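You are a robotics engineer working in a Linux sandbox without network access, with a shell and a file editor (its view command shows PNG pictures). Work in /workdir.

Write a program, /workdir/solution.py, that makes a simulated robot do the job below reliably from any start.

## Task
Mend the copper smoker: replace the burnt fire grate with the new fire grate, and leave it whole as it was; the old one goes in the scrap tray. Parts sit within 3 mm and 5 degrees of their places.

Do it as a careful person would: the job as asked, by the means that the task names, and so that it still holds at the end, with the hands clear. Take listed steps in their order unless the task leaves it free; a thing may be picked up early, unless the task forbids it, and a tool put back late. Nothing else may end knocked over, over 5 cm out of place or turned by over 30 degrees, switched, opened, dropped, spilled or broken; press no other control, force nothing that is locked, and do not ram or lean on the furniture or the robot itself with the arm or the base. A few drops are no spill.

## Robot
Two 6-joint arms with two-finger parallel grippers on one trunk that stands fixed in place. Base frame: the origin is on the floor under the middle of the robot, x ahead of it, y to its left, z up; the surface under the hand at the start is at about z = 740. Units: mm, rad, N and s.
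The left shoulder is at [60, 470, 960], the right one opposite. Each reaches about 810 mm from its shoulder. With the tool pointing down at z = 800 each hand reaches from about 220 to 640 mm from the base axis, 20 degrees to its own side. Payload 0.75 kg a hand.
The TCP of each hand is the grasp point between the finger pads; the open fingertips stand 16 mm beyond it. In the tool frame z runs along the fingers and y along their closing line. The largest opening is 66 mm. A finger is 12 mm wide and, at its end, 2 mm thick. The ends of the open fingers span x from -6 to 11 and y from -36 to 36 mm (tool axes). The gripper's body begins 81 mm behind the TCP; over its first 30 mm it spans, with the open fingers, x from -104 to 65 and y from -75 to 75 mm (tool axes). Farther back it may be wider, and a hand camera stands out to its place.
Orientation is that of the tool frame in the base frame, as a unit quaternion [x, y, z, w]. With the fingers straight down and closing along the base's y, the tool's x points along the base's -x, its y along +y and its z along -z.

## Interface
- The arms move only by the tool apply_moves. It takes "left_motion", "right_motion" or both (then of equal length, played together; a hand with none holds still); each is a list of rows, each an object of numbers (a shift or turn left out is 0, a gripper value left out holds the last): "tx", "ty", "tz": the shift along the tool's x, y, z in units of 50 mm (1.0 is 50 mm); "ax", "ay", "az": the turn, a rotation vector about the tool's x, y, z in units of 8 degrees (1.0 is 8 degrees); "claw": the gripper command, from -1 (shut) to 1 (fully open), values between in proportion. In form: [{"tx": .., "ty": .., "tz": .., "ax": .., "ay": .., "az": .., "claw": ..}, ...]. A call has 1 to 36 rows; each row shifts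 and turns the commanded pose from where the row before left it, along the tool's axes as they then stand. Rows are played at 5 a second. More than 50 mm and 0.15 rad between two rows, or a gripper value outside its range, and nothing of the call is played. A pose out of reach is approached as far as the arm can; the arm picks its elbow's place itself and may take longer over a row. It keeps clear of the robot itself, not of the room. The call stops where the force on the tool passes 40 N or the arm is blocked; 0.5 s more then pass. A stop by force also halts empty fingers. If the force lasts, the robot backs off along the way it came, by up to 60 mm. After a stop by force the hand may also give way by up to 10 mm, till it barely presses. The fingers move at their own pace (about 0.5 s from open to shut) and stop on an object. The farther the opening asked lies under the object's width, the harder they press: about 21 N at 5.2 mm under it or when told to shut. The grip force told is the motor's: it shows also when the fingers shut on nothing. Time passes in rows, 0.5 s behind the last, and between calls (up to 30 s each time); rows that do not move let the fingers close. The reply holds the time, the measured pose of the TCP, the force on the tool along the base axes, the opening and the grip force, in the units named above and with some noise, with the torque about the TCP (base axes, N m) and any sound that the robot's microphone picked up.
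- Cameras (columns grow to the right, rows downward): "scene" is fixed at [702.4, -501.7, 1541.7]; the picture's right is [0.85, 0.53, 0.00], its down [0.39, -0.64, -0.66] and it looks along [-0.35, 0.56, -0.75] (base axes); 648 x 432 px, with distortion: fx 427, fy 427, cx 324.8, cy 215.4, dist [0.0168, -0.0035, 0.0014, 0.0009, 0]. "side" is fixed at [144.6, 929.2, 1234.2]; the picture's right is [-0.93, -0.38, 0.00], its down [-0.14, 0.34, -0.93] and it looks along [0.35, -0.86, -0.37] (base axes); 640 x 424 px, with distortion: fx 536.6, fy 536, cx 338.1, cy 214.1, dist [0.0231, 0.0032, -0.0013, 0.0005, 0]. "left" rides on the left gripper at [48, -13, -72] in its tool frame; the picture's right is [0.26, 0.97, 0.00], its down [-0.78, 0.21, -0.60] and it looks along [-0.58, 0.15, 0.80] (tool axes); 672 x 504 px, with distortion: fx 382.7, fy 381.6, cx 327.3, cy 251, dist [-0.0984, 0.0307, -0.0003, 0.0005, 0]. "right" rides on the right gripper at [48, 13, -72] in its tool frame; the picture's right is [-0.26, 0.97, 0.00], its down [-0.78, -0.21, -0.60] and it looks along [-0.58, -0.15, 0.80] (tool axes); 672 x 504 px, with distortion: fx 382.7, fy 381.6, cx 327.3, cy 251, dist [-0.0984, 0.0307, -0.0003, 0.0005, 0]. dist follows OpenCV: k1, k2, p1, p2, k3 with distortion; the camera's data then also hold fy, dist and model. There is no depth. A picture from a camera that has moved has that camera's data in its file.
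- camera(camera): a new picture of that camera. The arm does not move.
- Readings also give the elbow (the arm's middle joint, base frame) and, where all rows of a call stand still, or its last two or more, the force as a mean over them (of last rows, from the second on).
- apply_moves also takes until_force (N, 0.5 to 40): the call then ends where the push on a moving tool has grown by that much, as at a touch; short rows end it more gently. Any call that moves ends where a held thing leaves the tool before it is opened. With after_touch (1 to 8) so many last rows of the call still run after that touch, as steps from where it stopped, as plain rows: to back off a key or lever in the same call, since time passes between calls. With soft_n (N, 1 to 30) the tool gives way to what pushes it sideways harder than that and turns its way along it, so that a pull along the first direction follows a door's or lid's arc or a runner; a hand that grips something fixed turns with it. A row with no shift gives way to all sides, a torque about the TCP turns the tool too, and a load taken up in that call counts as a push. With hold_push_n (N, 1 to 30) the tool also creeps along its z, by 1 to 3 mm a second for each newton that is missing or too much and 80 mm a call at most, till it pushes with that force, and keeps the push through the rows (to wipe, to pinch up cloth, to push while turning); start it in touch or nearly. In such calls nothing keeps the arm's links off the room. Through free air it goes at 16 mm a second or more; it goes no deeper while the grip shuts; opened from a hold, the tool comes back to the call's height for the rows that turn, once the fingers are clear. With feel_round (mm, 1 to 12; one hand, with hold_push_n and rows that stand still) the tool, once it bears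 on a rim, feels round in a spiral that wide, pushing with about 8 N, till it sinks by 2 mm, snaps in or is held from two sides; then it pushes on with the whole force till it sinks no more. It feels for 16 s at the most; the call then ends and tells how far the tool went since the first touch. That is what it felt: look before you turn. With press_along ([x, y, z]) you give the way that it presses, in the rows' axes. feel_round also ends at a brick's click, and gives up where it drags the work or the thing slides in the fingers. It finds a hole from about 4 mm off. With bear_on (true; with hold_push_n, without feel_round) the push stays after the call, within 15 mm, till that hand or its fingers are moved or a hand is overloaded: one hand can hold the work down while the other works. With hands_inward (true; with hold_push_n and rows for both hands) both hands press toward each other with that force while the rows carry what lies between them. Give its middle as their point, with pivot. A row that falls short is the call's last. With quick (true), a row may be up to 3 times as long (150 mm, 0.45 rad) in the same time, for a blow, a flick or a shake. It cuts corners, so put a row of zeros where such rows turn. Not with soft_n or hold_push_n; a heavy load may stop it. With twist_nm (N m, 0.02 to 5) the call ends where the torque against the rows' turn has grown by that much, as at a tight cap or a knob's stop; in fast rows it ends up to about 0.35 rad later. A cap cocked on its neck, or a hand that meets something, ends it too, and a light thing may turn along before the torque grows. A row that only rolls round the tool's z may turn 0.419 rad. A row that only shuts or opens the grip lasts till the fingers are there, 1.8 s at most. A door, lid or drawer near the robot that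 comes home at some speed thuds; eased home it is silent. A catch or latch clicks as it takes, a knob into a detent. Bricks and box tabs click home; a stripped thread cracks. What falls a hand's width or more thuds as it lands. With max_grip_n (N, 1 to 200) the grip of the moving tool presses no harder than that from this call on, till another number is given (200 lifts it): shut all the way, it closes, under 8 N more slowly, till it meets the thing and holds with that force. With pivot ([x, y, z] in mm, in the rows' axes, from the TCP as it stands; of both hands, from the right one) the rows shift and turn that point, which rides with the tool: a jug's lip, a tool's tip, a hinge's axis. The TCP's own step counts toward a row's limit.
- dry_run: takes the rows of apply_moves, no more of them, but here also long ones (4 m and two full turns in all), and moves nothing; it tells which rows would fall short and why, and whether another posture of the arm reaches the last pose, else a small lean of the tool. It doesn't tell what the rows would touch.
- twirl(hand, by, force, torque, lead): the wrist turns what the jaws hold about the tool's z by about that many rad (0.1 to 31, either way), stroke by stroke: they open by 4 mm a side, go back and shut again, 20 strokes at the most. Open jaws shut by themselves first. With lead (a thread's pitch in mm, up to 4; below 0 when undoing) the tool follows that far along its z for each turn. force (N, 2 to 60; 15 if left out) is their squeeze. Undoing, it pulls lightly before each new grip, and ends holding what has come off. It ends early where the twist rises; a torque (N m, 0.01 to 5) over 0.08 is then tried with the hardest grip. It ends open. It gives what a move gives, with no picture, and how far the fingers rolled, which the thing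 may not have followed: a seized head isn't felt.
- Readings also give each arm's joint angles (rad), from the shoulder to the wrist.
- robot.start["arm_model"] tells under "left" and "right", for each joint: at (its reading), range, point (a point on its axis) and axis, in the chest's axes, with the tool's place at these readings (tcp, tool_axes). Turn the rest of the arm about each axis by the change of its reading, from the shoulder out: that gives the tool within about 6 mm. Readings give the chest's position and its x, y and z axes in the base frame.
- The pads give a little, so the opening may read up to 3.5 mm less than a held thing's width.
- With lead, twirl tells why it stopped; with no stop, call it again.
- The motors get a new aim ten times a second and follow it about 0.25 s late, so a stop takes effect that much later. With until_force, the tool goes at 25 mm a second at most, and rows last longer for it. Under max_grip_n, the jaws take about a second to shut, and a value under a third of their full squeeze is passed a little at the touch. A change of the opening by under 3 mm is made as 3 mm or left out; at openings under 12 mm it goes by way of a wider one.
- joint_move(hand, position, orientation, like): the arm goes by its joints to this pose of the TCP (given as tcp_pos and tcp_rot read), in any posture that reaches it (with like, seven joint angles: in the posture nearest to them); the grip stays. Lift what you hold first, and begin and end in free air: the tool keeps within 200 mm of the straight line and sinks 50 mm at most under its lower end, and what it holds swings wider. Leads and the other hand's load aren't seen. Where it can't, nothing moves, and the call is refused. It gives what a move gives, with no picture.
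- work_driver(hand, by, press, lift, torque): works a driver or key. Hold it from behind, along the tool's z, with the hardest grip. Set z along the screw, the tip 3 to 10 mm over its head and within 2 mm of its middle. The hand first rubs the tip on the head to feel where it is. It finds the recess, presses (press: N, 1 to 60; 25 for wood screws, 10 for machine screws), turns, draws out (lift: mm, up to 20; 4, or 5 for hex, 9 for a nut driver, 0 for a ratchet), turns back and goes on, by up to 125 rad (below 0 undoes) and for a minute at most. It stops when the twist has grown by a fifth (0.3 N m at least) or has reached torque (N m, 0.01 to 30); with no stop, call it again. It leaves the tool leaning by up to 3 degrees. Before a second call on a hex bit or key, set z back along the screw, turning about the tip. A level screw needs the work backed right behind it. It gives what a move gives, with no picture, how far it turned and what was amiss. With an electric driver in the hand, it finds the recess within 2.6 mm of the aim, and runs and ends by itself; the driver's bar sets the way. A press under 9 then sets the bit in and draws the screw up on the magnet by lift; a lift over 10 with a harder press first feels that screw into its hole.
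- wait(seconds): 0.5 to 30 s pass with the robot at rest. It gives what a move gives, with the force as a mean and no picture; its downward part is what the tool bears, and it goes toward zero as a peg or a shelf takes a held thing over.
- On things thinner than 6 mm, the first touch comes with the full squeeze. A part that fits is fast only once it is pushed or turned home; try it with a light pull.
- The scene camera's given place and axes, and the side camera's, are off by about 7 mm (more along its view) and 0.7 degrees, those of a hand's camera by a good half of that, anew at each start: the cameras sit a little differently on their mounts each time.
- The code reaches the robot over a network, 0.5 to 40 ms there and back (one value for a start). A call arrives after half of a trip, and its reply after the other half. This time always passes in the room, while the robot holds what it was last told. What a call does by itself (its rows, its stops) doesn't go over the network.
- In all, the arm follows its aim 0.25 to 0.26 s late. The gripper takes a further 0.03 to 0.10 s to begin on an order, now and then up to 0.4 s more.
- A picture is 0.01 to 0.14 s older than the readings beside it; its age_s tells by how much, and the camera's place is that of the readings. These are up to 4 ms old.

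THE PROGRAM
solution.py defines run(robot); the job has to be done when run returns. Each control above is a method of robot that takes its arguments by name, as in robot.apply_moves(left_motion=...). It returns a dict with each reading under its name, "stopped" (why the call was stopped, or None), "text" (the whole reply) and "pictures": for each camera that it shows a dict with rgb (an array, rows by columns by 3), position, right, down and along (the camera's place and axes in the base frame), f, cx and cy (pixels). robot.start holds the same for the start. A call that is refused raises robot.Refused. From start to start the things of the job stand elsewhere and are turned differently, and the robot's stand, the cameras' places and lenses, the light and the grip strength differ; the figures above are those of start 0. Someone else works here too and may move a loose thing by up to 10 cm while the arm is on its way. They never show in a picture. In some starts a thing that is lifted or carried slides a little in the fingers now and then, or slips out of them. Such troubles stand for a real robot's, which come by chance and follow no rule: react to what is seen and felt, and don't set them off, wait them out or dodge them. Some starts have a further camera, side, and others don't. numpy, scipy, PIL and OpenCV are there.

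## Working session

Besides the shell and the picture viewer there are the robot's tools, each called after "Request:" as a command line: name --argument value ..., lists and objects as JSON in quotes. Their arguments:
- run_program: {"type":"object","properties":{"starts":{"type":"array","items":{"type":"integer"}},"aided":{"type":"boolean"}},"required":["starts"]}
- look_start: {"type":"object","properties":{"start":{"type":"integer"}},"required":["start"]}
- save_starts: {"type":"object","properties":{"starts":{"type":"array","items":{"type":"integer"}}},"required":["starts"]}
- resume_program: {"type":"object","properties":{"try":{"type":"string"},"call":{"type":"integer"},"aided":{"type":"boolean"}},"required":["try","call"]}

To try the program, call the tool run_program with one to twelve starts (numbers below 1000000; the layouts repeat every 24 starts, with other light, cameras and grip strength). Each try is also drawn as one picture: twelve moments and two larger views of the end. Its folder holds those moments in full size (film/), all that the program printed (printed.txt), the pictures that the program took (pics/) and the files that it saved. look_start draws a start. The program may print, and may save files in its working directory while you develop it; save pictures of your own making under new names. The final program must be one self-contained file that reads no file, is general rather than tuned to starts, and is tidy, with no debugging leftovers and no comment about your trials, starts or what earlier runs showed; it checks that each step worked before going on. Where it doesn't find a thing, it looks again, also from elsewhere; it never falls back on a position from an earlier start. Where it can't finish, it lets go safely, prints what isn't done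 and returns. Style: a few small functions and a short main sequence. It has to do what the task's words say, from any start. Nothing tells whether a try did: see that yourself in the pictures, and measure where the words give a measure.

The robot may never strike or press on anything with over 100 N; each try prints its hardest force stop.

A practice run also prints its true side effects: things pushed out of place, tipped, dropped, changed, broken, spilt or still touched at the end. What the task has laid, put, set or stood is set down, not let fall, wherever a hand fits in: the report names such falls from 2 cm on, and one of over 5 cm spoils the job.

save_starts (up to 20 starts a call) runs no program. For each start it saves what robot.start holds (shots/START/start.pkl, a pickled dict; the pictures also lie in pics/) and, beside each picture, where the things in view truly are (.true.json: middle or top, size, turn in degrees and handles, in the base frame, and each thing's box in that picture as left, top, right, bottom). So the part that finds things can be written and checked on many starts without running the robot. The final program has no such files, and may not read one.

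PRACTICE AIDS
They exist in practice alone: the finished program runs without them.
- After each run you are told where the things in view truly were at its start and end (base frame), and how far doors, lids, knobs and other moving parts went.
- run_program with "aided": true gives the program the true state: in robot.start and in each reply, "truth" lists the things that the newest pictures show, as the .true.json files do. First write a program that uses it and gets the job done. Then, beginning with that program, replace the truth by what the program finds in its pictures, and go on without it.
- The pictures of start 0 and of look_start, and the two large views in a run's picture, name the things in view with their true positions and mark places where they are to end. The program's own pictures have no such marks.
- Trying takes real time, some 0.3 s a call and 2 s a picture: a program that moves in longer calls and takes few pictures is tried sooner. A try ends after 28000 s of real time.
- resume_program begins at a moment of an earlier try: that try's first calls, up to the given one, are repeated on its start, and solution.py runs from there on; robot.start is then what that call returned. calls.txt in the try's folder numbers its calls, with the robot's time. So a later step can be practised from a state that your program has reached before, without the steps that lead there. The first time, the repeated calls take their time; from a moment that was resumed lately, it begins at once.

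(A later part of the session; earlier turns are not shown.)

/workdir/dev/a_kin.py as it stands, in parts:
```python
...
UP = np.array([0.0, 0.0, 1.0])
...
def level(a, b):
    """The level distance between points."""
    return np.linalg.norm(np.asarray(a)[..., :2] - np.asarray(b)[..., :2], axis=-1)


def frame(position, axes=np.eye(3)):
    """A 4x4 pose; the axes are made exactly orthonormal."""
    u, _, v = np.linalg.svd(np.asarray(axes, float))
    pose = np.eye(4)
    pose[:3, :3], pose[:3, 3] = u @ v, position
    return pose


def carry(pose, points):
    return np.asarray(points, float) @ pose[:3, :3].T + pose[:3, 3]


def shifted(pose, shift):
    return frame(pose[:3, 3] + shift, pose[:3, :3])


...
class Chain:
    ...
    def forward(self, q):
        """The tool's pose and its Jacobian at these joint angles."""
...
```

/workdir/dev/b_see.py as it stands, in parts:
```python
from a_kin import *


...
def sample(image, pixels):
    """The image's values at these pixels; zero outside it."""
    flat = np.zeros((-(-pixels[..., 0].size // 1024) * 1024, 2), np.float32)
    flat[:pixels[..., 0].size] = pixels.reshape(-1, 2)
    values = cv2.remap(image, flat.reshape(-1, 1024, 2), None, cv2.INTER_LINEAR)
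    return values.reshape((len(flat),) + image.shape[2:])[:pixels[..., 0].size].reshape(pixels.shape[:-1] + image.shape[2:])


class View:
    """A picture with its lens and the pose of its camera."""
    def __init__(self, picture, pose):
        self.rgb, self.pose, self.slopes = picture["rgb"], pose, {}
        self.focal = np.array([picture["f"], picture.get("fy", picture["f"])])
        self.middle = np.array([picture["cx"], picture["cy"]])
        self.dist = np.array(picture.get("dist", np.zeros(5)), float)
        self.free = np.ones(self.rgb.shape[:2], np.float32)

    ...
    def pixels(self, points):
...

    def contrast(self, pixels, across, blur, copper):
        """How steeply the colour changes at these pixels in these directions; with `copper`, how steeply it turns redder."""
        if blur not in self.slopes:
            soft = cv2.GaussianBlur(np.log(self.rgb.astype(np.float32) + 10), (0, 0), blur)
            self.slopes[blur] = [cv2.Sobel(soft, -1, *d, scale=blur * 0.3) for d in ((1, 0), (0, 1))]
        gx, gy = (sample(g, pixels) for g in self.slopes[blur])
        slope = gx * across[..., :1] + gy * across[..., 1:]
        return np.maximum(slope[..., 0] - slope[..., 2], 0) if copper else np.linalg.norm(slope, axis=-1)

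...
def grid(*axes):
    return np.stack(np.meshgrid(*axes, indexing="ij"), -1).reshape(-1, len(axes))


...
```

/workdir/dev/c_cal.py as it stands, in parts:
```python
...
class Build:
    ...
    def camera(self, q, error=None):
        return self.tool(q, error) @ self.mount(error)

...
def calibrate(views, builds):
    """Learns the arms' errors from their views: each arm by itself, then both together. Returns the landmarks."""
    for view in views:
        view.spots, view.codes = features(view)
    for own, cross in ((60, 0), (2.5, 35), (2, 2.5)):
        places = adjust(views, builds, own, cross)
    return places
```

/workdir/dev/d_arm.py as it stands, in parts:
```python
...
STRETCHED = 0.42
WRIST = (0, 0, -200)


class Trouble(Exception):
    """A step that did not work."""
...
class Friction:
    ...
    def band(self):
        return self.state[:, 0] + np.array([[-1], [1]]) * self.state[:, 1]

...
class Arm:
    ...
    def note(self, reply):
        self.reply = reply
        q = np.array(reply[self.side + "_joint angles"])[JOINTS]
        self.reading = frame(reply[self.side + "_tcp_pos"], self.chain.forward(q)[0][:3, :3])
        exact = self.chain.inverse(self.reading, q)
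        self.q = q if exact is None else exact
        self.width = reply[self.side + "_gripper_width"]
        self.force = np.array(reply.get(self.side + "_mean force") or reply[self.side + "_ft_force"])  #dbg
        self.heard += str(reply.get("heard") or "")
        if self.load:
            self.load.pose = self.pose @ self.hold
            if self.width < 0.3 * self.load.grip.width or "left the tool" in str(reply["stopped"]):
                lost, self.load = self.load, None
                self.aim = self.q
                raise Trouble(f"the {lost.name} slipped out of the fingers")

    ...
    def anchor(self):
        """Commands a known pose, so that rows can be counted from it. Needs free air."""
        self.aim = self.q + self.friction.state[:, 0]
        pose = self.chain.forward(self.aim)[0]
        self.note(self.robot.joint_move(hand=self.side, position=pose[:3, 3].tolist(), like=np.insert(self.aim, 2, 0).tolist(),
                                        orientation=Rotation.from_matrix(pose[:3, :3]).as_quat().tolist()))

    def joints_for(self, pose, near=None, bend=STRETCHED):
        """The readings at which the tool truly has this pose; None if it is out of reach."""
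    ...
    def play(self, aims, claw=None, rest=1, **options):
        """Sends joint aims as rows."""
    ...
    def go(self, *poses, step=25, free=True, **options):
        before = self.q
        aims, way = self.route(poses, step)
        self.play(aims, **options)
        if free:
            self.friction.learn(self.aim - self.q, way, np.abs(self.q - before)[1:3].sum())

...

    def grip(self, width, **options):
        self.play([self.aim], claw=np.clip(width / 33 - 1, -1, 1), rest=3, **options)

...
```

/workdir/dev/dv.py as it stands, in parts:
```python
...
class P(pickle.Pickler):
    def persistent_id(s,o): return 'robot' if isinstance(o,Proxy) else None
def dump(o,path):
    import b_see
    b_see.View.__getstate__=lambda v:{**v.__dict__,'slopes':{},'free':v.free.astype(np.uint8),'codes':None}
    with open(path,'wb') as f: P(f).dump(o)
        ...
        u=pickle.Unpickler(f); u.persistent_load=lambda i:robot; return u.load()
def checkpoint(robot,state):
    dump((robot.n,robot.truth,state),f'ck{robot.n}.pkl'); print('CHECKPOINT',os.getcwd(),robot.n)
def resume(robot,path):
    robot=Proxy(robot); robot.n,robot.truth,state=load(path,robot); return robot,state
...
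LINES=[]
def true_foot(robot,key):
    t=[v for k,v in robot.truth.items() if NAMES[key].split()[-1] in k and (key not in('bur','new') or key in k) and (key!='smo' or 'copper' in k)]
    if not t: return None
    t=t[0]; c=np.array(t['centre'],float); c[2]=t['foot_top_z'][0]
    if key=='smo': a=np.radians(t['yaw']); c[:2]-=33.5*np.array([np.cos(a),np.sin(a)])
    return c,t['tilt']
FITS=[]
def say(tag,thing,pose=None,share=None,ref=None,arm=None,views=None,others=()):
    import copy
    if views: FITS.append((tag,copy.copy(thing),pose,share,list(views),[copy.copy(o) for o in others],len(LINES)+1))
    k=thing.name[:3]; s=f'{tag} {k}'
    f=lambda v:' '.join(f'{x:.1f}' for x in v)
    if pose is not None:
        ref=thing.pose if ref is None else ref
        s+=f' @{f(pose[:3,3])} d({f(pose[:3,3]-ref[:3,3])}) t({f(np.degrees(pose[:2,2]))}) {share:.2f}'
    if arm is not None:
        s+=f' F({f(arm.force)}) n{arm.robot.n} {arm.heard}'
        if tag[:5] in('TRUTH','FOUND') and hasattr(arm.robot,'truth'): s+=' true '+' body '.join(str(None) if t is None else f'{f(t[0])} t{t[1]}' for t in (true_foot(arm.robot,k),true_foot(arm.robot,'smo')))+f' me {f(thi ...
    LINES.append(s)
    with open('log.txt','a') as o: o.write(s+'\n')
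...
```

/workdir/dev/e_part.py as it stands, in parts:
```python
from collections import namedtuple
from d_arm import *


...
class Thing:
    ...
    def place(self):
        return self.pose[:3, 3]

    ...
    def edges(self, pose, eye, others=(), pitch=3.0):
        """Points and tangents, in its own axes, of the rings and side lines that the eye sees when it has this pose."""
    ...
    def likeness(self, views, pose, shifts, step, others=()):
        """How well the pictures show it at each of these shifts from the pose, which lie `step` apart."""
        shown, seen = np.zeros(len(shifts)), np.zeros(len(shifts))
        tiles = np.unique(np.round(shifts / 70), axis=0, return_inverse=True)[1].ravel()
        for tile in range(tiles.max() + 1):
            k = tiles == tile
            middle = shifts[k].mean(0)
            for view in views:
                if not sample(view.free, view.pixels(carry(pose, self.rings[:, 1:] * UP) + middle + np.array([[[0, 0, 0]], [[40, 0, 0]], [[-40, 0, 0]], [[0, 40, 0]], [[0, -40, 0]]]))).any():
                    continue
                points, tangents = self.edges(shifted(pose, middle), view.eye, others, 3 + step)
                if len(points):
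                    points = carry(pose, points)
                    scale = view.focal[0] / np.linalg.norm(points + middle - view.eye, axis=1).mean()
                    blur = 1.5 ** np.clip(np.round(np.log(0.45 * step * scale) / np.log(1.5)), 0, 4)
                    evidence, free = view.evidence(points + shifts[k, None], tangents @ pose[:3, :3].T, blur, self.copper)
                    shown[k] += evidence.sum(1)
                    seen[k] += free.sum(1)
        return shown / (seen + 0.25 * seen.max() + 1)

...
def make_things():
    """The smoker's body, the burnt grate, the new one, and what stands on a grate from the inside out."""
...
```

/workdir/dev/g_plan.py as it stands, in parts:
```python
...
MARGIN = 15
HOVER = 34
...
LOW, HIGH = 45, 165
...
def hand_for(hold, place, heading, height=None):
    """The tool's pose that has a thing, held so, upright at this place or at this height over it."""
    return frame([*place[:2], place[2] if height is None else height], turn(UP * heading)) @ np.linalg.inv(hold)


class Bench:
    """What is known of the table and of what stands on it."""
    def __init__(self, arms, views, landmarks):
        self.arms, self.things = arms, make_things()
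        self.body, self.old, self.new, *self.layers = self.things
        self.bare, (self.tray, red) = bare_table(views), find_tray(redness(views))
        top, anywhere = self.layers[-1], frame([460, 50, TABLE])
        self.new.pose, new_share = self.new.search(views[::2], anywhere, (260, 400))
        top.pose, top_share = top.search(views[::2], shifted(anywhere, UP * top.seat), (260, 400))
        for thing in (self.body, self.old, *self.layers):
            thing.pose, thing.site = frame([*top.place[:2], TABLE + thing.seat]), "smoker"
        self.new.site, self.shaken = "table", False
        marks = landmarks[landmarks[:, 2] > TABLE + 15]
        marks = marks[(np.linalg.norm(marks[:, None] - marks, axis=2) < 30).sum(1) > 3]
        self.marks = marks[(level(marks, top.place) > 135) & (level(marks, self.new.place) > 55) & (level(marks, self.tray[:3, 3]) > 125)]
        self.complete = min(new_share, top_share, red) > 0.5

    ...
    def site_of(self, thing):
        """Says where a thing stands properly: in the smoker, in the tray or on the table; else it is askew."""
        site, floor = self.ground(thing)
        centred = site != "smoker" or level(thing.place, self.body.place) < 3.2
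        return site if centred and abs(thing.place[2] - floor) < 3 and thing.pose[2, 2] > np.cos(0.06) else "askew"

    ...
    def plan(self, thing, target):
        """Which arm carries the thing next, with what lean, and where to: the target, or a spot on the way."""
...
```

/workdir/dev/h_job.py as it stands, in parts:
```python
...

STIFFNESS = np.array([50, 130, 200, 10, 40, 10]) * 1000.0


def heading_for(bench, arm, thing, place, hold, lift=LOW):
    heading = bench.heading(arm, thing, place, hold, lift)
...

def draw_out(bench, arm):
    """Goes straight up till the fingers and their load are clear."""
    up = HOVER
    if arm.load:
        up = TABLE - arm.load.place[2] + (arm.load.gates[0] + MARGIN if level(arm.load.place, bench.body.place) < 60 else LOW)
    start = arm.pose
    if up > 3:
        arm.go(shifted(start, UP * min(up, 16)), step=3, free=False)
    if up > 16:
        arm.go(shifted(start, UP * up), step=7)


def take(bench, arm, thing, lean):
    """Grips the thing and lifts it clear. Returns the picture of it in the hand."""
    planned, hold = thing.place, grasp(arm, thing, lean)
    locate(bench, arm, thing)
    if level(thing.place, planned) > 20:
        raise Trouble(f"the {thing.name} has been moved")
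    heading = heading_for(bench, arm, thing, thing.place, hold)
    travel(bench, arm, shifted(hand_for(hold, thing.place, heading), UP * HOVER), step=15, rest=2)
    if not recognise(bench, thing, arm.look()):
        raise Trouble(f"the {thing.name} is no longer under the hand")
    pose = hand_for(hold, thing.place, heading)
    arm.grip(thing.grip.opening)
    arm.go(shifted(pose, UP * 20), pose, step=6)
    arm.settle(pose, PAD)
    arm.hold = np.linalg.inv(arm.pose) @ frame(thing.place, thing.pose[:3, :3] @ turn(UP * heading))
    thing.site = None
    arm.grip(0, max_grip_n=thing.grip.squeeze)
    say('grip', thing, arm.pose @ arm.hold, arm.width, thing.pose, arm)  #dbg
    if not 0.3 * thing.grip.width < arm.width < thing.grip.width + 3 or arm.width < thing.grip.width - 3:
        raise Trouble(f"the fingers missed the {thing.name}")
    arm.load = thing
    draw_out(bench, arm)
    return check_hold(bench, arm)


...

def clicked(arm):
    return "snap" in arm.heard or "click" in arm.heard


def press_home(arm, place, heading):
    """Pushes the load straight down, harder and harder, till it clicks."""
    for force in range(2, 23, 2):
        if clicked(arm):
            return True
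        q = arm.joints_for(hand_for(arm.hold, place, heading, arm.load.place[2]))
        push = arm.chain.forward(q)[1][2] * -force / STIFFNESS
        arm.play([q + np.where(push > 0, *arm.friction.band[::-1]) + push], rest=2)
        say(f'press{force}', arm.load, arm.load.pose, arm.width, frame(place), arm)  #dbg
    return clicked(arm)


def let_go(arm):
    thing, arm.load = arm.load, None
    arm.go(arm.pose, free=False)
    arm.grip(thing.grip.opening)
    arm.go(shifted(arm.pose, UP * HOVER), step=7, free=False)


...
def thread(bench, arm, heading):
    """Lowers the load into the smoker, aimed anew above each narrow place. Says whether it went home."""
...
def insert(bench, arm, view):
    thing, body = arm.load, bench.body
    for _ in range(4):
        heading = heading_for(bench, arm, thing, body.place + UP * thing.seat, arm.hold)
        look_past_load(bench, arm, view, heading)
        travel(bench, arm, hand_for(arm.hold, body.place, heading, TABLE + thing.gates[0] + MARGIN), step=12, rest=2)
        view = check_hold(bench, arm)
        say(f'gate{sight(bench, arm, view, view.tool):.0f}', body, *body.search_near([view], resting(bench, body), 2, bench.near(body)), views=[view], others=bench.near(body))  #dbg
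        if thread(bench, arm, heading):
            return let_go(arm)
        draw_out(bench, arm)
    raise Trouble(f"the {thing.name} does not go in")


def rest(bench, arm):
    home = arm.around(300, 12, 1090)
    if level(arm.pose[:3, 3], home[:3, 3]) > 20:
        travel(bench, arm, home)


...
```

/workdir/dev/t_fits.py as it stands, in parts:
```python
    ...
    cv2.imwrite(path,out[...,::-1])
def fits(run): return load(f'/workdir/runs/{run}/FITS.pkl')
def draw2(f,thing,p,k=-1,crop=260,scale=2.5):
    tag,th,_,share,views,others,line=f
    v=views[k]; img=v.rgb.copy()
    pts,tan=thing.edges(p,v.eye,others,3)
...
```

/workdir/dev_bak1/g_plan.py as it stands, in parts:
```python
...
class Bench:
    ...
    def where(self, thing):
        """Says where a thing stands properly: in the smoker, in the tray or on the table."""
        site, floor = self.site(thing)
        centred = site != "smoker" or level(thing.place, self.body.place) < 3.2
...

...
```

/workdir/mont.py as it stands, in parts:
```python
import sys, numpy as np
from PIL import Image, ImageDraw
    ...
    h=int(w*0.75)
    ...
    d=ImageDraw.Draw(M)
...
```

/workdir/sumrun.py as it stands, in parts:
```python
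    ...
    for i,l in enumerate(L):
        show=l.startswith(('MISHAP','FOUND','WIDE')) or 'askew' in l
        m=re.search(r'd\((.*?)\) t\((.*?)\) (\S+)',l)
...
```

```bash
cd /workdir/dev; cat > t_mem.py <<'E'
from t_fits import *
import resource,time
rss=lambda: resource.getrusage(resource.RUSAGE_SELF).ru_maxrss//1024
print('base',rss())
_,_,(b,_)=load('/workdir/runs/018_start26/ck52.pkl')
views,marks,_=load('/workdir/runs/018_start26/survey2.pkl'); print('loaded',rss())
builds=[views[0].build,views[12].build]
for x in builds: x.error=x.error*0
for v in views: v.pose=v.build.camera(v.q)
t=time.process_time(); marks=calibrate(views,builds); print('cal',rss(),time.process_time()-t)
t=time.process_time(); b=Bench(b.arms,views,marks); print('bench',rss(),time.process_time()-t,b.complete,b.new.place,b.body.place)
E
OMP_NUM_THREADS=1 python3 t_mem.py
cat > ed.py <<'E'
def sub(path,pairs):
    s=open(path).read()
    for a,b in pairs:
        if isinstance(a,tuple):
            i=s.index(a[0]); j=s.index(a[1],i) if a[1] else len(s); s=s[:i]+b+s[j:]
        else:
            assert a in s,(path,a); s=s.replace(a,b)
    open(path,'w').write(s)
E
python3 - <<'E'
from ed import sub
sub('b_see.py',[
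("from a_kin import *\n","from functools import lru_cache\nfrom a_kin import *\n"),
('''self.rgb, self.pose, self.slopes = picture["rgb"], pose, {}''','''self.rgb, self.pose = picture["rgb"], pose'''),
(('    def contrast(self','        return np.maximum(slope'),'''    @lru_cache(maxsize=14)
    def slopes(self, blur):
        """The gradients of the blurred picture's logarithm, in thousandths."""
        soft = cv2.GaussianBlur(np.log(np.float32(self.rgb) + 10), (0, 0), blur)
        return [np.int16(cv2.Sobel(soft, -1, *d, scale=blur * 300).round()) for d in ((1, 0), (0, 1))]

    def contrast(self, pixels, across, blur, copper):
        """How steeply the colour changes at these pixels in these directions; with `copper`, how steeply it turns redder."""
        gx, gy = (sample(g, pixels) for g in self.slopes(blur))
        slope = (gx * across[..., :1] + gy * across[..., 1:]) / 1000
'''),
])
sub('e_part.py',[
(('        for tile in range(tiles.max() + 1):','                points, tangents = self.edges(shifted'),'''        probes = carry(pose, self.rings[:, 1:] * UP) + grid([-40, 0, 40], [-40, 0, 40], [0])[:, None]
        for view, tile in product(views, range(tiles.max() + 1)):
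            k = tiles == tile
            middle = shifts[k].mean(0)
            if sample(view.free, view.pixels(probes + middle)).any():
'''),
("from collections import namedtuple\n","from collections import namedtuple\nfrom itertools import product\n"),
])
sub('dv.py',[
(("def dump(o,path):","def checkpoint("),'''import b_see,cv2,glob
def _get(v):
    d={**v.__dict__,'free':np.packbits(v.free>.5),'codes':None}
    if 'file' in d: d['rgb']=None
    return d
def _set(v,d):
    v.__dict__.update(d); v.__dict__.pop('slopes',None)
    if v.rgb is None: v.rgb=np.ascontiguousarray(cv2.imread(v.file)[...,::-1])
    v.free=np.float32(v.free if v.free.ndim==2 else np.unpackbits(v.free)[:v.rgb[...,0].size].reshape(v.rgb.shape[:2]))
def _copy(v):
    c=object.__new__(b_see.View); c.__dict__.update(v.__dict__); return c
b_see.View.__getstate__,b_see.View.__setstate__,b_see.View.__copy__=_get,_set,_copy
def dump(o,path,mode='wb'):
    with open(path,mode) as f: P(f).dump(o)
def loads(path,robot=None):
    with open(path,'rb') as f:
        while f.peek(1):
            u=pickle.Unpickler(f); u.persistent_load=lambda i:robot; yield u.load()
def load(path,robot=None): return next(loads(path,robot))
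'''),
("    if views: FITS.append((tag,copy.copy(thing),pose,share,list(views),[copy.copy(o) for o in others],len(LINES)+1))\n",
"""    if views:
        for v in views:
            if not hasattr(v,'file') and os.path.isdir('pics'):
                name=os.path.abspath(max(glob.glob('pics/*.png'),key=lambda s:int(s[5:].split('_')[0])))
                im=cv2.imread(name)
                if im is not None and np.array_equal(im[...,::-1],v.rgb): v.file=name
        dump((tag,thing,pose,share,list(views),list(others),len(LINES)+1),'FITS.pkl','ab')
"""),
])
sub('t_fits.py',[("def fits(run): return load(f'/workdir/runs/{run}/FITS.pkl')","""def fits(run):
    for f in loads(f'/workdir/runs/{run}/FITS.pkl'):
        if isinstance(f,list): yield from f
        else: yield f""")])
E
OMP_NUM_THREADS=1 python3 t_mem.py
```

```text
base 84
loaded 146
cal 242 28.594158432
bench 556 13.499926971999997 True [581.73 211.23 740.08] [336.54 146.85 740.  ]
base 84
loaded 147
cal 244 31.726501581999997
bench 273 13.196803062 True [581.73 211.21 740.08] [336.57 146.89 740.  ]
```

```bash
cd /workdir; cp solution.py dev/sol_run.py; sed -i "s/    dump(LOG,'LOG.pkl'); dump(FITS,'FITS.pkl')/    dump(LOG,'LOG.pkl')/; s/        if not b.complete/        del views\n        if not b.complete/" dev/sol_run.py
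cat > solution.py <<'E'
import sys; sys.path.insert(0,'/workdir/dev')
from h_job import *
from dv import *
import h_job
def run(robot):
    d='/workdir/runs/016_start'+os.getcwd().split('start')[-1]
    robot,(b,_)=resume(robot,d+'/ck52.pkl')
    for t,n in zip(b.things,make_things()): t.site='smoker'
    b.shaken=False
    thing=b.layers[-1]; arm,lean,place=b.plan(thing,'table'); rest(b,b.arms[1])
    def slow(bench,arm):
        pose=arm.pose
        for up in (1,2,3,4,6,8,10,13,16,20,30,45):
            arm.go(shifted(pose,UP*up),step=3,free=False); robot.camera(camera='scene')
            print(up,(gap(arm.pose,pose)*[1,1,1,57,57,57]).round(1),'F',arm.force.round(1),arm.heard,*true_foot(robot,'smo'),*true_foot(robot,'fun'))
    h_job.draw_out=slow
    take(b,arm,thing,lean)
E
```

```text
(no output)
```

Request:
resume_program --try "016_start28" --call 52 --aided true

```text
start 28: the program ran to its end; ended at 136 s after 33 calls; force stops 0; side effects: cs funnel is still touched; picture: runs/019_start28/film.png
truly, at the start (base frame, mm): copper smoker middle [406.0, 158.0, 807.0], turned 0.0 degrees; new fire grate middle [424.0, -2.0, 810.0], turned 3.0 degrees; spark screen middle [373.0, 158.0, 898.0], turned 0.0 degrees; smoker funnel top middle [373.0, 158.0, 905.0], turned 0.0 degrees; scrap tray middle [434.0, -273.0, 757.0], turned -98.0 degrees
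truly, at the end (base frame, mm): copper smoker middle [406.0, 159.0, 807.0], turned 0.0 degrees; new fire grate middle [424.0, -2.0, 810.0], turned 3.0 degrees; steel fire liner middle [372.0, 159.0, 820.0], turned 0.0 degrees; fuel cartridge middle [372.0, 158.0, 829.0], turned 0.0 degrees; smoker funnel top middle [374.0, 157.0, 946.0], turned 0.0 degrees; scrap tray top [434.0, -273.0, 744.0], turned -98.0 degrees; scrap tray middle [434.0, -273.0, 757.0], turned -98.0 degrees
1 [-0.2 -0.  -0.   0.1  0.1 -0. ] F [-5.2  5.2 -5.6]  [372.5 158.  740. ] 0 [373. 158. 848.] 0
2 [-0.3  0.5  0.1  0.2  0.2 -0.1] F [ 1.3 -1.3 -5.8] pop [372.5 159.  740. ] 0 [372. 159. 848.] 0
3 [-0.4  0.2  1.5  0.1  0.1 -0.1] F [ 0.5  0.9 -5.7] pop [372.5 159.  740. ] 0 [372. 159. 850.] 0
4 [-0.   0.3  3.1  0.2  0.2  0. ] F [-1.9  1.8 -6.8] pop [372.5 159.  740. ] 0 [372. 158. 851.] 0
6 [-0.3  0.6  3.5  0.1  0.1  0.1] F [ 0.6  0.3 -5.7] pop [372.5 159.  740. ] 0 [372. 159. 852.] 0
8 [-0.3  0.4  6.   0.2  0.2  0.1] F [-1.4  1.5 -6.7] pop [372.5 159.  740. ] 0 [372. 159. 854.] 0
10 [ 0.6 -0.6  9.5  0.1  0.1  0.1] F [-1.6  1.1 -6.4] pop [372.5 159.  740. ] 0 [373. 158. 858.] 0
13 [ 0.6 -0.7 11.8  0.1  0.1  0.1] F [-2.   0.8 -6.7] pop [372.5 159.  740. ] 0 [373. 158. 860.] 0
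16 [ 0.3 -0.3 13.4  0.2  0.2  0.1] F [-1.7 -0.1 -7.1] pop [372.5 159.  740. ] 0 [373. 158. 861.] 0
20 [ 1.  -0.9 17.6  0.2  0.2 -0. ] F [-1.   1.3 -6.8] pop [372.5 159.  740. ] 0 [373. 158. 866.] 0
30 [ 0.3  0.1 24.5  0.4  0.4 -0.1] F [ 0.5 -0.7 -6.9] pop [372.5 159.  740. ] 0 [372. 159. 872.] 1
45 [ 1.8 -1.6 41.1  0.3  0.5 -0.1] F [-0.1 -0.2 -7.6] pop [372.5 159.  740. ] 0 [374. 157. 889.] 1
```

```bash
cd /workdir; sed -i 's/for up in (1,2,3,4,6,8,10,13,16,20,30,45):/for up in (16,30,45):/' solution.py; sed -i 's/^    take(b,arm,thing,lean)/    take(b,arm,thing,lean); l=LOG[-3]; print(np.degrees(l[2]-l[1]).round(2)); print(np.degrees(l[3]-l[1]),np.degrees(l[6]))/' solution.py
```

```text
(no output)
```

Request:
resume_program --try "016_start28" --call 52 --aided true

```text
start 28: the program ran to its end; ended at 130 s after 18 calls; force stops 0; side effects: cs funnel is still touched; picture: runs/020_start28/film.png
truly, at the start (base frame, mm): copper smoker middle [406.0, 158.0, 807.0], turned 0.0 degrees; new fire grate middle [424.0, -2.0, 810.0], turned 3.0 degrees; spark screen middle [373.0, 158.0, 898.0], turned 0.0 degrees; smoker funnel top middle [373.0, 158.0, 905.0], turned 0.0 degrees; scrap tray middle [434.0, -273.0, 757.0], turned -98.0 degrees
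truly, at the end (base frame, mm): copper smoker middle [405.0, 159.0, 807.0], turned 0.0 degrees; new fire grate middle [424.0, -2.0, 810.0], turned 3.0 degrees; steel fire liner middle [372.0, 159.0, 820.0], turned 0.0 degrees; smoker funnel top middle [372.0, 158.0, 946.0], turned 0.0 degrees; scrap tray top [434.0, -273.0, 744.0], turned -98.0 degrees; scrap tray middle [434.0, -273.0, 757.0], turned -98.0 degrees
16 [ 0.7  0.3 11.3  0.2  0.2 -0.2] F [-0.4 -0.3 -7.3] pop [371.5 159.  740. ] 0 [373. 159. 859.] 0
30 [ 0.8  0.5 24.8  0.7  0.4  0.2] F [ 1.3 -0.3 -6.5] pop [371.5 159.  740. ] 0 [373. 159. 872.] 1
45 [ 0.4 -0.6 40.5  0.6  0.3 -0. ] F [ 1.1 -0.8 -6.7] pop [371.5 159.  740. ] 0 [372. 158. 888.] 1
[[ 0.09 -1.92 -1.25 -0.16  0.66  0.17]
 [ 0.09 -2.01 -1.53 -0.16  1.03  0.18]
 [ 0.09 -2.12 -1.9  -0.16  1.5   0.2 ]
 [ 0.09 -2.23 -2.3  -0.16  2.02  0.22]
 [ 0.09 -2.33 -2.67 -0.16  2.49  0.23]
 [ 0.09 -2.4  -2.97 -0.16  2.86  0.23]
 [ 0.09 -2.46 -3.21 -0.16  3.16  0.23]
 [ 0.09 -2.46 -3.21 -0.16  3.16  0.23]]
[-0.08 -0.15 -1.96 -0.    2.45 -0.31] [[-0.07 -1.85 -1.03 -0.16 -0.02 -0.16]
 [ 0.11 -0.04 -0.32  0.23  0.37  0.22]]
```

```bash
cd /workdir; sed -n 62,67p runs/016_start28/calls.txt; cat > solution.py <<'E'
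import sys; sys.path.insert(0,'/workdir/dev')
from h_job import *
from dv import *
def run(robot):
    d='/workdir/runs/016_start28'
    robot,(b,_)=resume(robot,d+'/ck52.pkl'); arm=b.arms[0]; arm.note(robot.start)
    L=load(d+'/LOG.pkl'); k=next(i for i,l in enumerate(L) if l[5]<30)
    arm.aim=L[k][2][-1]; aims=L[k+1][2]; pose=arm.pose
    print(arm.width,np.degrees(arm.aim-arm.q),np.degrees(L[k][3]-arm.q),np.degrees(L[k+1][6]))
    for a in aims:
        arm.play([a],rest=0); robot.camera(camera='scene')
        print(np.degrees(a-L[k][3]).round(1),(gap(arm.pose,pose)*[1,1,1,57,57,57]).round(1),'F',arm.force.round(1),arm.heard,*true_foot(robot,'smo'),*true_foot(robot,'fun'))
E
```

```text
62 151.3 s apply_moves
63 152.9 s apply_moves
64 155.6 s apply_moves
65 155.6 s camera
66 158.9 s apply_moves
67 165.7 s apply_moves
```

Request:
resume_program --try "016_start28" --call 63 --aided true

```text
start 28: the program ran to its end; ended at 161 s after 22 calls; force stops 0; side effects: cs funnel is still touched; picture: runs/021_start28/film.png
truly, at the start (base frame, mm): copper smoker middle [406.0, 158.0, 807.0], turned 0.0 degrees; new fire grate middle [424.0, -2.0, 810.0], turned 3.0 degrees; spark screen middle [373.0, 158.0, 898.0], turned 0.0 degrees; smoker funnel top middle [373.0, 158.0, 905.0], turned 0.0 degrees; scrap tray middle [434.0, -273.0, 757.0], turned -98.0 degrees
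truly, at the end (base frame, mm): copper smoker middle [406.0, 159.0, 807.0], turned 0.0 degrees; new fire grate middle [424.0, -2.0, 810.0], turned 3.0 degrees; steel fire liner middle [372.0, 158.0, 820.0], turned 0.0 degrees; smoker funnel top middle [373.0, 157.0, 925.0], turned 0.0 degrees; scrap tray top [434.0, -273.0, 744.0], turned -98.0 degrees; scrap tray middle [434.0, -273.0, 757.0], turned -98.0 degrees; smoker leaflet middle [676.0, 450.0, 873.0], turned -86.0 degrees
24.0 [ 0.06 -1.88 -0.45  0.06  0.35  0.04] [-0.02  0.02 -0.05 -0.    0.03 -0.02] [[-0.07 -1.87 -1.02 -0.16  0.04 -0.11]
 [ 0.11 -0.08 -0.31  0.23  0.39  0.24]]
[-0.  -1.9 -1.2  0.3  0.7 -0.1] [-0.1 -0.1  0.1  0.   0.  -0. ] F [-2.3  2.8 -4.5] pop [372.5 159.  740. ] 0 [372. 159. 848.] 0
[-0.1 -2.  -1.5  0.3  1.  -0.1] [-0.1 -0.   2.   0.   0.  -0. ] F [-1.5  2.3 -6.3] pop [372.5 159.  740. ] 0 [372. 159. 850.] 0
[-0.1 -2.1 -1.8  0.3  1.4 -0.1] [-0.  -0.1  3.5  0.1  0.1 -0. ] F [-1.1 -0.7 -4.9] pop [372.5 159.  740. ] 0 [372. 159. 851.] 0
[-0.1 -2.1 -2.2  0.4  1.8 -0.2] [-0.  -0.5  6.1  0.2  0.2 -0. ] F [-0.9  1.4 -6.7] pop [372.5 159.  740. ] 0 [372. 158. 854.] 0
[-0.2 -2.2 -2.6  0.4  2.3 -0.2] [ 0.7 -0.5  9.4  0.2  0.2 -0. ] F [-1.5  0.9 -6.2] pop [372.5 159.  740. ] 0 [373. 158. 857.] 0
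[-0.2 -2.3 -3.   0.4  2.8 -0.2] [ 0.4 -0.7 11.  -0.1  0.4  0. ] F [-2.7  0.9 -5.8] pop [372.5 159.  740. ] 0 [372. 158. 859.] 1
[-0.2 -2.4 -3.3  0.5  3.2 -0.2] [ 0.6 -1.1 13.8 -0.2  0.4  0. ] F [-1.5  1.  -6. ] pop [372.5 159.  740. ] 0 [373. 158. 861.] 1
[-0.2 -2.4 -3.7  0.5  3.6 -0.2] [ 0.9 -1.1 16.  -0.   0.5 -0.1] F [-1.7  2.7 -5.9] pop [372.5 159.  740. ] 0 [373. 157. 864.] 1
[-0.2 -2.5 -3.9  0.5  3.9 -0.2] [ 1.3 -1.2 17.8 -0.1  0.5  0. ] F [-2.1  0.1 -6.3] pop [372.5 159.  740. ] 0 [373. 157. 865.] 1
[-0.2 -2.5 -4.2  0.6  4.2 -0.2] [ 1.3 -1.1 19.2 -0.   0.5  0. ] F [-1.5  0.7 -6.4] pop [372.5 159.  740. ] 0 [373. 157. 867.] 1
[-0.2 -2.5 -4.2  0.6  4.2 -0.2] [ 1.4 -1.2 19.6 -0.   0.5  0. ] F [-1.2  0.8 -6.2] pop [372.5 159.  740. ] 0 [373. 157. 867.] 1
```

```bash
cd /workdir; python3 - <<'E'
s=open('solution.py').read()
s=s.replace("for a in aims:\n        arm.play([a],rest=0)","for part in (aims[:5],aims[5:]):\n        a=part[-1]; arm.play(part,rest=0)")
open('solution.py','w').write(s)
E
python3 mont.py v/f1.png 2 640 runs/016_start28/pics/$(ls runs/016_start28/pics | grep png | sed -n 30p) runs/016_start28/pics/$(ls runs/016_start28/pics | grep png | sed -n 31p)
```

```text
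(no output)
```

Request:
resume_program --try "016_start28" --call 63 --aided true

```text
start 28: the program ran to its end; ended at 156 s after 4 calls; force stops 0; side effects: cs funnel is still touched; picture: runs/022_start28/film.png
truly, at the start (base frame, mm): copper smoker middle [406.0, 158.0, 807.0], turned 0.0 degrees; new fire grate middle [424.0, -2.0, 810.0], turned 3.0 degrees; spark screen middle [373.0, 158.0, 898.0], turned 0.0 degrees; smoker funnel top middle [373.0, 158.0, 905.0], turned 0.0 degrees; scrap tray middle [434.0, -273.0, 757.0], turned -98.0 degrees
truly, at the end (base frame, mm): copper smoker middle [392.0, 165.0, 807.0], turned 1.0 degrees; new fire grate middle [424.0, -2.0, 810.0], turned 3.0 degrees; steel fire liner middle [358.0, 164.0, 820.0], turned 2.0 degrees; spark screen middle [357.0, 165.0, 898.0], turned 11.0 degrees; smoker funnel top middle [368.0, 160.0, 922.0], turned 1.0 degrees; scrap tray top [434.0, -273.0, 744.0], turned -98.0 degrees; scrap tray middle [434.0, -273.0, 757.0], turned -98.0 degrees; smoker leaflet middle [676.0, 450.0, 873.0], turned -86.0 degrees
24.0 [ 0.06 -1.88 -0.45  0.06  0.35  0.04] [-0.02  0.02 -0.05 -0.    0.03 -0.02] [[-0.07 -1.87 -1.02 -0.16  0.04 -0.11]
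 [ 0.11 -0.08 -0.31  0.23  0.39  0.24]]
[-0.2 -2.2 -2.6  0.4  2.3 -0.2] [-1.3  0.6  5.4  0.3  0.7  0. ] F [ -3.7   3.5 -13.4]  [362.51 163.42 737.  ] 4 [369. 160. 849.] 4
[-0.2 -2.5 -4.2  0.6  4.2 -0.2] [ 0.1 -1.  17.1  0.1  0.8  0. ] F [-1.3  0.  -7.3] pop [358.51 164.42 740.  ] 0 [368. 160. 858.] 7
```

View /workdir/v/f1.png

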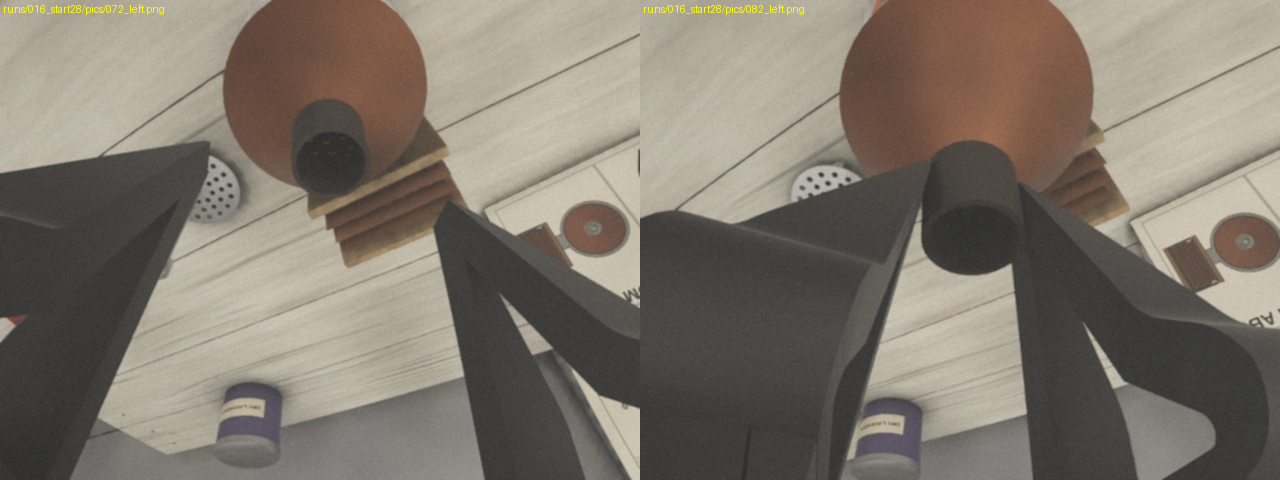

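```bash
cd /workdir; cat > solution.py <<'E'
import sys; sys.path.insert(0,'/workdir/dev')
from h_job import *
from dv import *
def run(robot):
    d='/workdir/runs/016_start28'
    robot,(b,_)=resume(robot,d+'/ck52.pkl'); arm=b.arms[0]; arm.note(robot.start)
    L=load(d+'/LOG.pkl'); k=next(i for i,l in enumerate(L) if l[5]<30)
    arm.aim=L[k][2][-1]; pose=arm.pose
    def show(tag):
        robot.camera(camera='scene'); s=true_foot(robot,'smo')
        print(tag,(gap(arm.pose,pose)[:3]).round(1),'Fz',arm.force[2].round(1),arm.heard,*s,true_foot(robot,'fun')[0][2])
    def push(force,rest=2):
        q=arm.joints_for(shifted(pose,UP*(arm.pose[2,3]-pose[2,3]))); p=arm.chain.forward(q)[1][2]*force/STIFFNESS
        arm.play([q+np.where(p>0,*arm.friction.band[::-1])+p],rest=rest)
    arm.note(robot.wait(seconds=4)); show('wait')
    for trial in range(3):
        arm.heard=''
        for f in ((0.2,0.5,1,1.5,2,3,4,5,6,7,8,9),(1,2,3,4,5,6,7,8,9),(3,6,8,10))[trial]:
            push(f); show(f'pull{f}')
            if arm.heard: break
        arm.heard=''
        for f in range(2,23,2):
            push(-f)
            if arm.heard: break
        show(f'press{f}'); arm.go(arm.pose,free=False)
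E
```

```text
(no output)
```

Request:
resume_program --try "016_start28" --call 63 --aided true

```text
start 28: the program crashed; ended at 183 s after 39 calls; force stops 1, the hardest at 46 N; side effects: cs funnel is still touched; picture: runs/023_start28/film.png
truly, at the start (base frame, mm): copper smoker middle [406.0, 158.0, 807.0], turned 0.0 degrees; new fire grate middle [424.0, -2.0, 810.0], turned 3.0 degrees; spark screen middle [373.0, 158.0, 898.0], turned 0.0 degrees; smoker funnel top middle [373.0, 158.0, 905.0], turned 0.0 degrees; scrap tray middle [434.0, -273.0, 757.0], turned -98.0 degrees
truly, at the end (base frame, mm): copper smoker middle [399.0, 162.0, 808.0], turned 3.0 degrees; new fire grate middle [424.0, -2.0, 810.0], turned 3.0 degrees; spark screen middle [365.0, 160.0, 898.0], turned 3.0 degrees; smoker funnel top middle [366.0, 160.0, 905.0], turned 3.0 degrees; scrap tray top [434.0, -273.0, 744.0], turned -98.0 degrees; scrap tray middle [434.0, -273.0, 757.0], turned -98.0 degrees; smoker leaflet middle [676.0, 450.0, 873.0], turned -86.0 degrees
wait [-0.4  0.2  0.1] Fz -0.1  [372.5 159.  740. ] 0 848.0
pull0.2 [-0.4  0.2  0.1] Fz 0.2  [372.5 159.  740. ] 0 848.0
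pull0.5 [-0.3  0.2  0.1] Fz 0.0  [372.5 159.  740. ] 0 848.0
pull1 [-0.2  0.1  0.2] Fz -2.1  [372.5 159.  740. ] 0 848.0
pull1.5 [0.4 0.1 2.5] Fz -3.9 pop [371.5 159.  740. ] 0 850.0
press2 [ 0.  -0.1 -0.1] Fz 11.7 snap [371.5 159.  740. ] 0 848.0
pull1 [ 0.  -0.3  0. ] Fz -4.6  [372.5 159.  740. ] 0 848.0
pull2 [ 0.3 -0.1  0.2] Fz -7.2  [372.5 159.  740. ] 0 848.0
pull3 [0.7 0.  0.6] Fz -9.9  [372.5 159.  740. ] 0 848.0
pull4 [1.  0.  0.8] Fz -9.4  [372.5 159.  740. ] 1 848.0
pull5 [1.1 0.1 1.7] Fz -12.1  [371.5 160.  739. ] 1 848.0
pull6 [2.3 0.6 2.8] Fz -7.9  [370.5 161.  738. ] 2 849.0
pull7 [3.3 0.1 4.5] Fz -12.5  [368.51 162.42 737.  ] 3 849.0
pull8 [ 3.9 -0.1  8. ] Fz -9.4  [364.51 166.42 735.  ] 6 849.0
pull9 [4.1 0.5 8.9] Fz -13.8  [363.51 167.42 735.  ] 7 850.0
  !! 91 stopped in row 2 (left hand): the force on the tool passed its limit at 46 N (the readings are from after the stop); the commanded pose is now the measured one {'stops so far': '1, the hardest at 46 N'} []
Traceback (most recent call last):
  File "solution.py", line 23, in run
    push(-f)
    ~~~~^^^^
  File "solution.py", line 14, in push
    arm.play([q+np.where(p>0,*arm.friction.band[::-1])+p],rest=rest)
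    ~~~~~~~~^^^^^^^^^^^^^^^^^^^^^^^^^^^^^^^^^^^^^^^^^^^^^^^^^^^^^^^^
  File "/workdir/dev/d_arm.py", line 112, in play
    raise Trouble(f"the {self.side} arm was {self.reply['stopped'].split(';')[0]}")
d_arm.Trouble: the left arm was stopped in row 2 (left hand): the force on the tool passed its limit at 46 N (the readings are from after the stop)
```

```bash
cd /workdir
cd dev; python3 - <<'E'
from ed import sub
sub('d_arm.py',[
('''        self.force = np.array(reply.get(self.side + "_mean force") or reply[self.side + "_ft_force"])  #dbg
''','''        self.force = np.array(reply[self.side + "_ft_force"])
'''),
("WRIST = (0, 0, -200)\n","WRIST = (0, 0, -200)\nSTIFFNESS = np.array([50, 130, 200, 10, 40, 10]) * 1000.0\n"),
('''    def grip(self, width''','''    def bear(self, pose, force):
        """Pulls up or presses down at this pose, by aiming as far past it as the soft joints give under that force."""
        q = self.joints_for(pose, bend=0.3)
        if q is None:
            raise Trouble(f"the {self.side} arm cannot reach {pose[:3, 3].round()}")
        give = self.chain.forward(q)[1][2] * force / STIFFNESS
        self.play([q + np.where(give > 0, *self.friction.band[::-1]) + give], rest=2)

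    def grip(self, width'''),
])
sub('g_plan.py',[('''        self.new.site, self.shaken = "table", False
''','''        self.new.site, self.shaken, self.latched = "table", False, True
'''),
('''        return site if centred and''','''        if site == "smoker" and thing is self.layers[-1] and not self.latched:
            return "askew"
        return site if centred and'''),
])
sub('h_job.py',[
('''STIFFNESS = np.array([50, 130, 200, 10, 40, 10]) * 1000.0


''',''),
(('def draw_out(','def take('),'''def draw_out(bench, arm, start):
    """Goes straight up from this pose till the fingers and their load are clear."""
    up = HOVER
    if arm.load:
        foot = (start @ arm.hold)[:3, 3]
        up = TABLE - foot[2] + (arm.load.gates[0] + MARGIN if level(foot, bench.body.place) < 60 else LOW)
    for height, step in ((min(up, 16), 3), (up, 7)):
        if start[2, 3] + height > arm.pose[2, 3] + 6:
            arm.go(shifted(start, UP * height), step=step, free=False)


def unlatch(arm, start):
    """Eases the top off its catch, gently at first, since the smoker is light. Says whether it came off."""
    arm.heard = ""
    for force in [0.5, 1, 1.5, 2, 2.5, 3, -1] * 2:
        arm.bear(start, force)
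        say(f'pull{force}', arm.load, arm.pose, arm.width, start, arm)  #dbg
        if "pop" in arm.heard:
            return True
    for up in (*range(4, 33, 4), 0):
        arm.go(shifted(start, UP * up), step=3, free=False)
        say(f'PULL{up}', arm.load, arm.pose, arm.width, start, arm)  #dbg
        if "pop" in arm.heard:
            return True
    return False


'''),
('''    arm.load = thing
    draw_out(bench, arm)
''','''    arm.load, start = thing, arm.pose
    if thing is bench.layers[-1] and bench.latched:
        if not unlatch(arm, start):
            let_go(arm)
            raise Trouble(f"the {thing.name} does not come off")
        bench.latched = False
    draw_out(bench, arm, start)
'''),
(('def clicked(','def let_go('),'''def press_home(arm, place, heading):
    """Pushes the load straight down, harder and harder, till it snaps in. Says whether it did."""
    for force in np.arange(1, 24, 1.5):
        if "snap" in arm.heard or "click" in arm.heard:
            return True
        if arm.force[2] > 32:
            break
        arm.bear(hand_for(arm.hold, place, heading, arm.load.place[2]), -force)
        say(f'press{force}', arm.load, arm.load.pose, arm.width, frame(place), arm)  #dbg
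    return False


'''),
('''        if thread(bench, arm, heading):
            return let_go(arm)
        draw_out(bench, arm)
''','''        if thread(bench, arm, heading):
            let_go(arm)
            bench.latched = thing is bench.layers[-1] and "pop" not in arm.heard
            return
        draw_out(bench, arm, arm.pose)
'''),
('''        draw_out(bench, arm)
    arm.anchor()''','''        draw_out(bench, arm, arm.pose)
    arm.anchor()'''),
])
E
cp sol_run.py ../solution.py; cd ..; sed -i "s/show=l.startswith(('MISHAP','FOUND','WIDE'))/show=l.startswith(('MISHAP','FOUND','WIDE','PULL')) or (l.startswith('pull') and 'pop' in l) or (l.startswith('press') and 'snap' in l)/" sumrun.py; rm -rf runs/018_start{24,27,28,29,30}/pics
```

```text
(no output)
```

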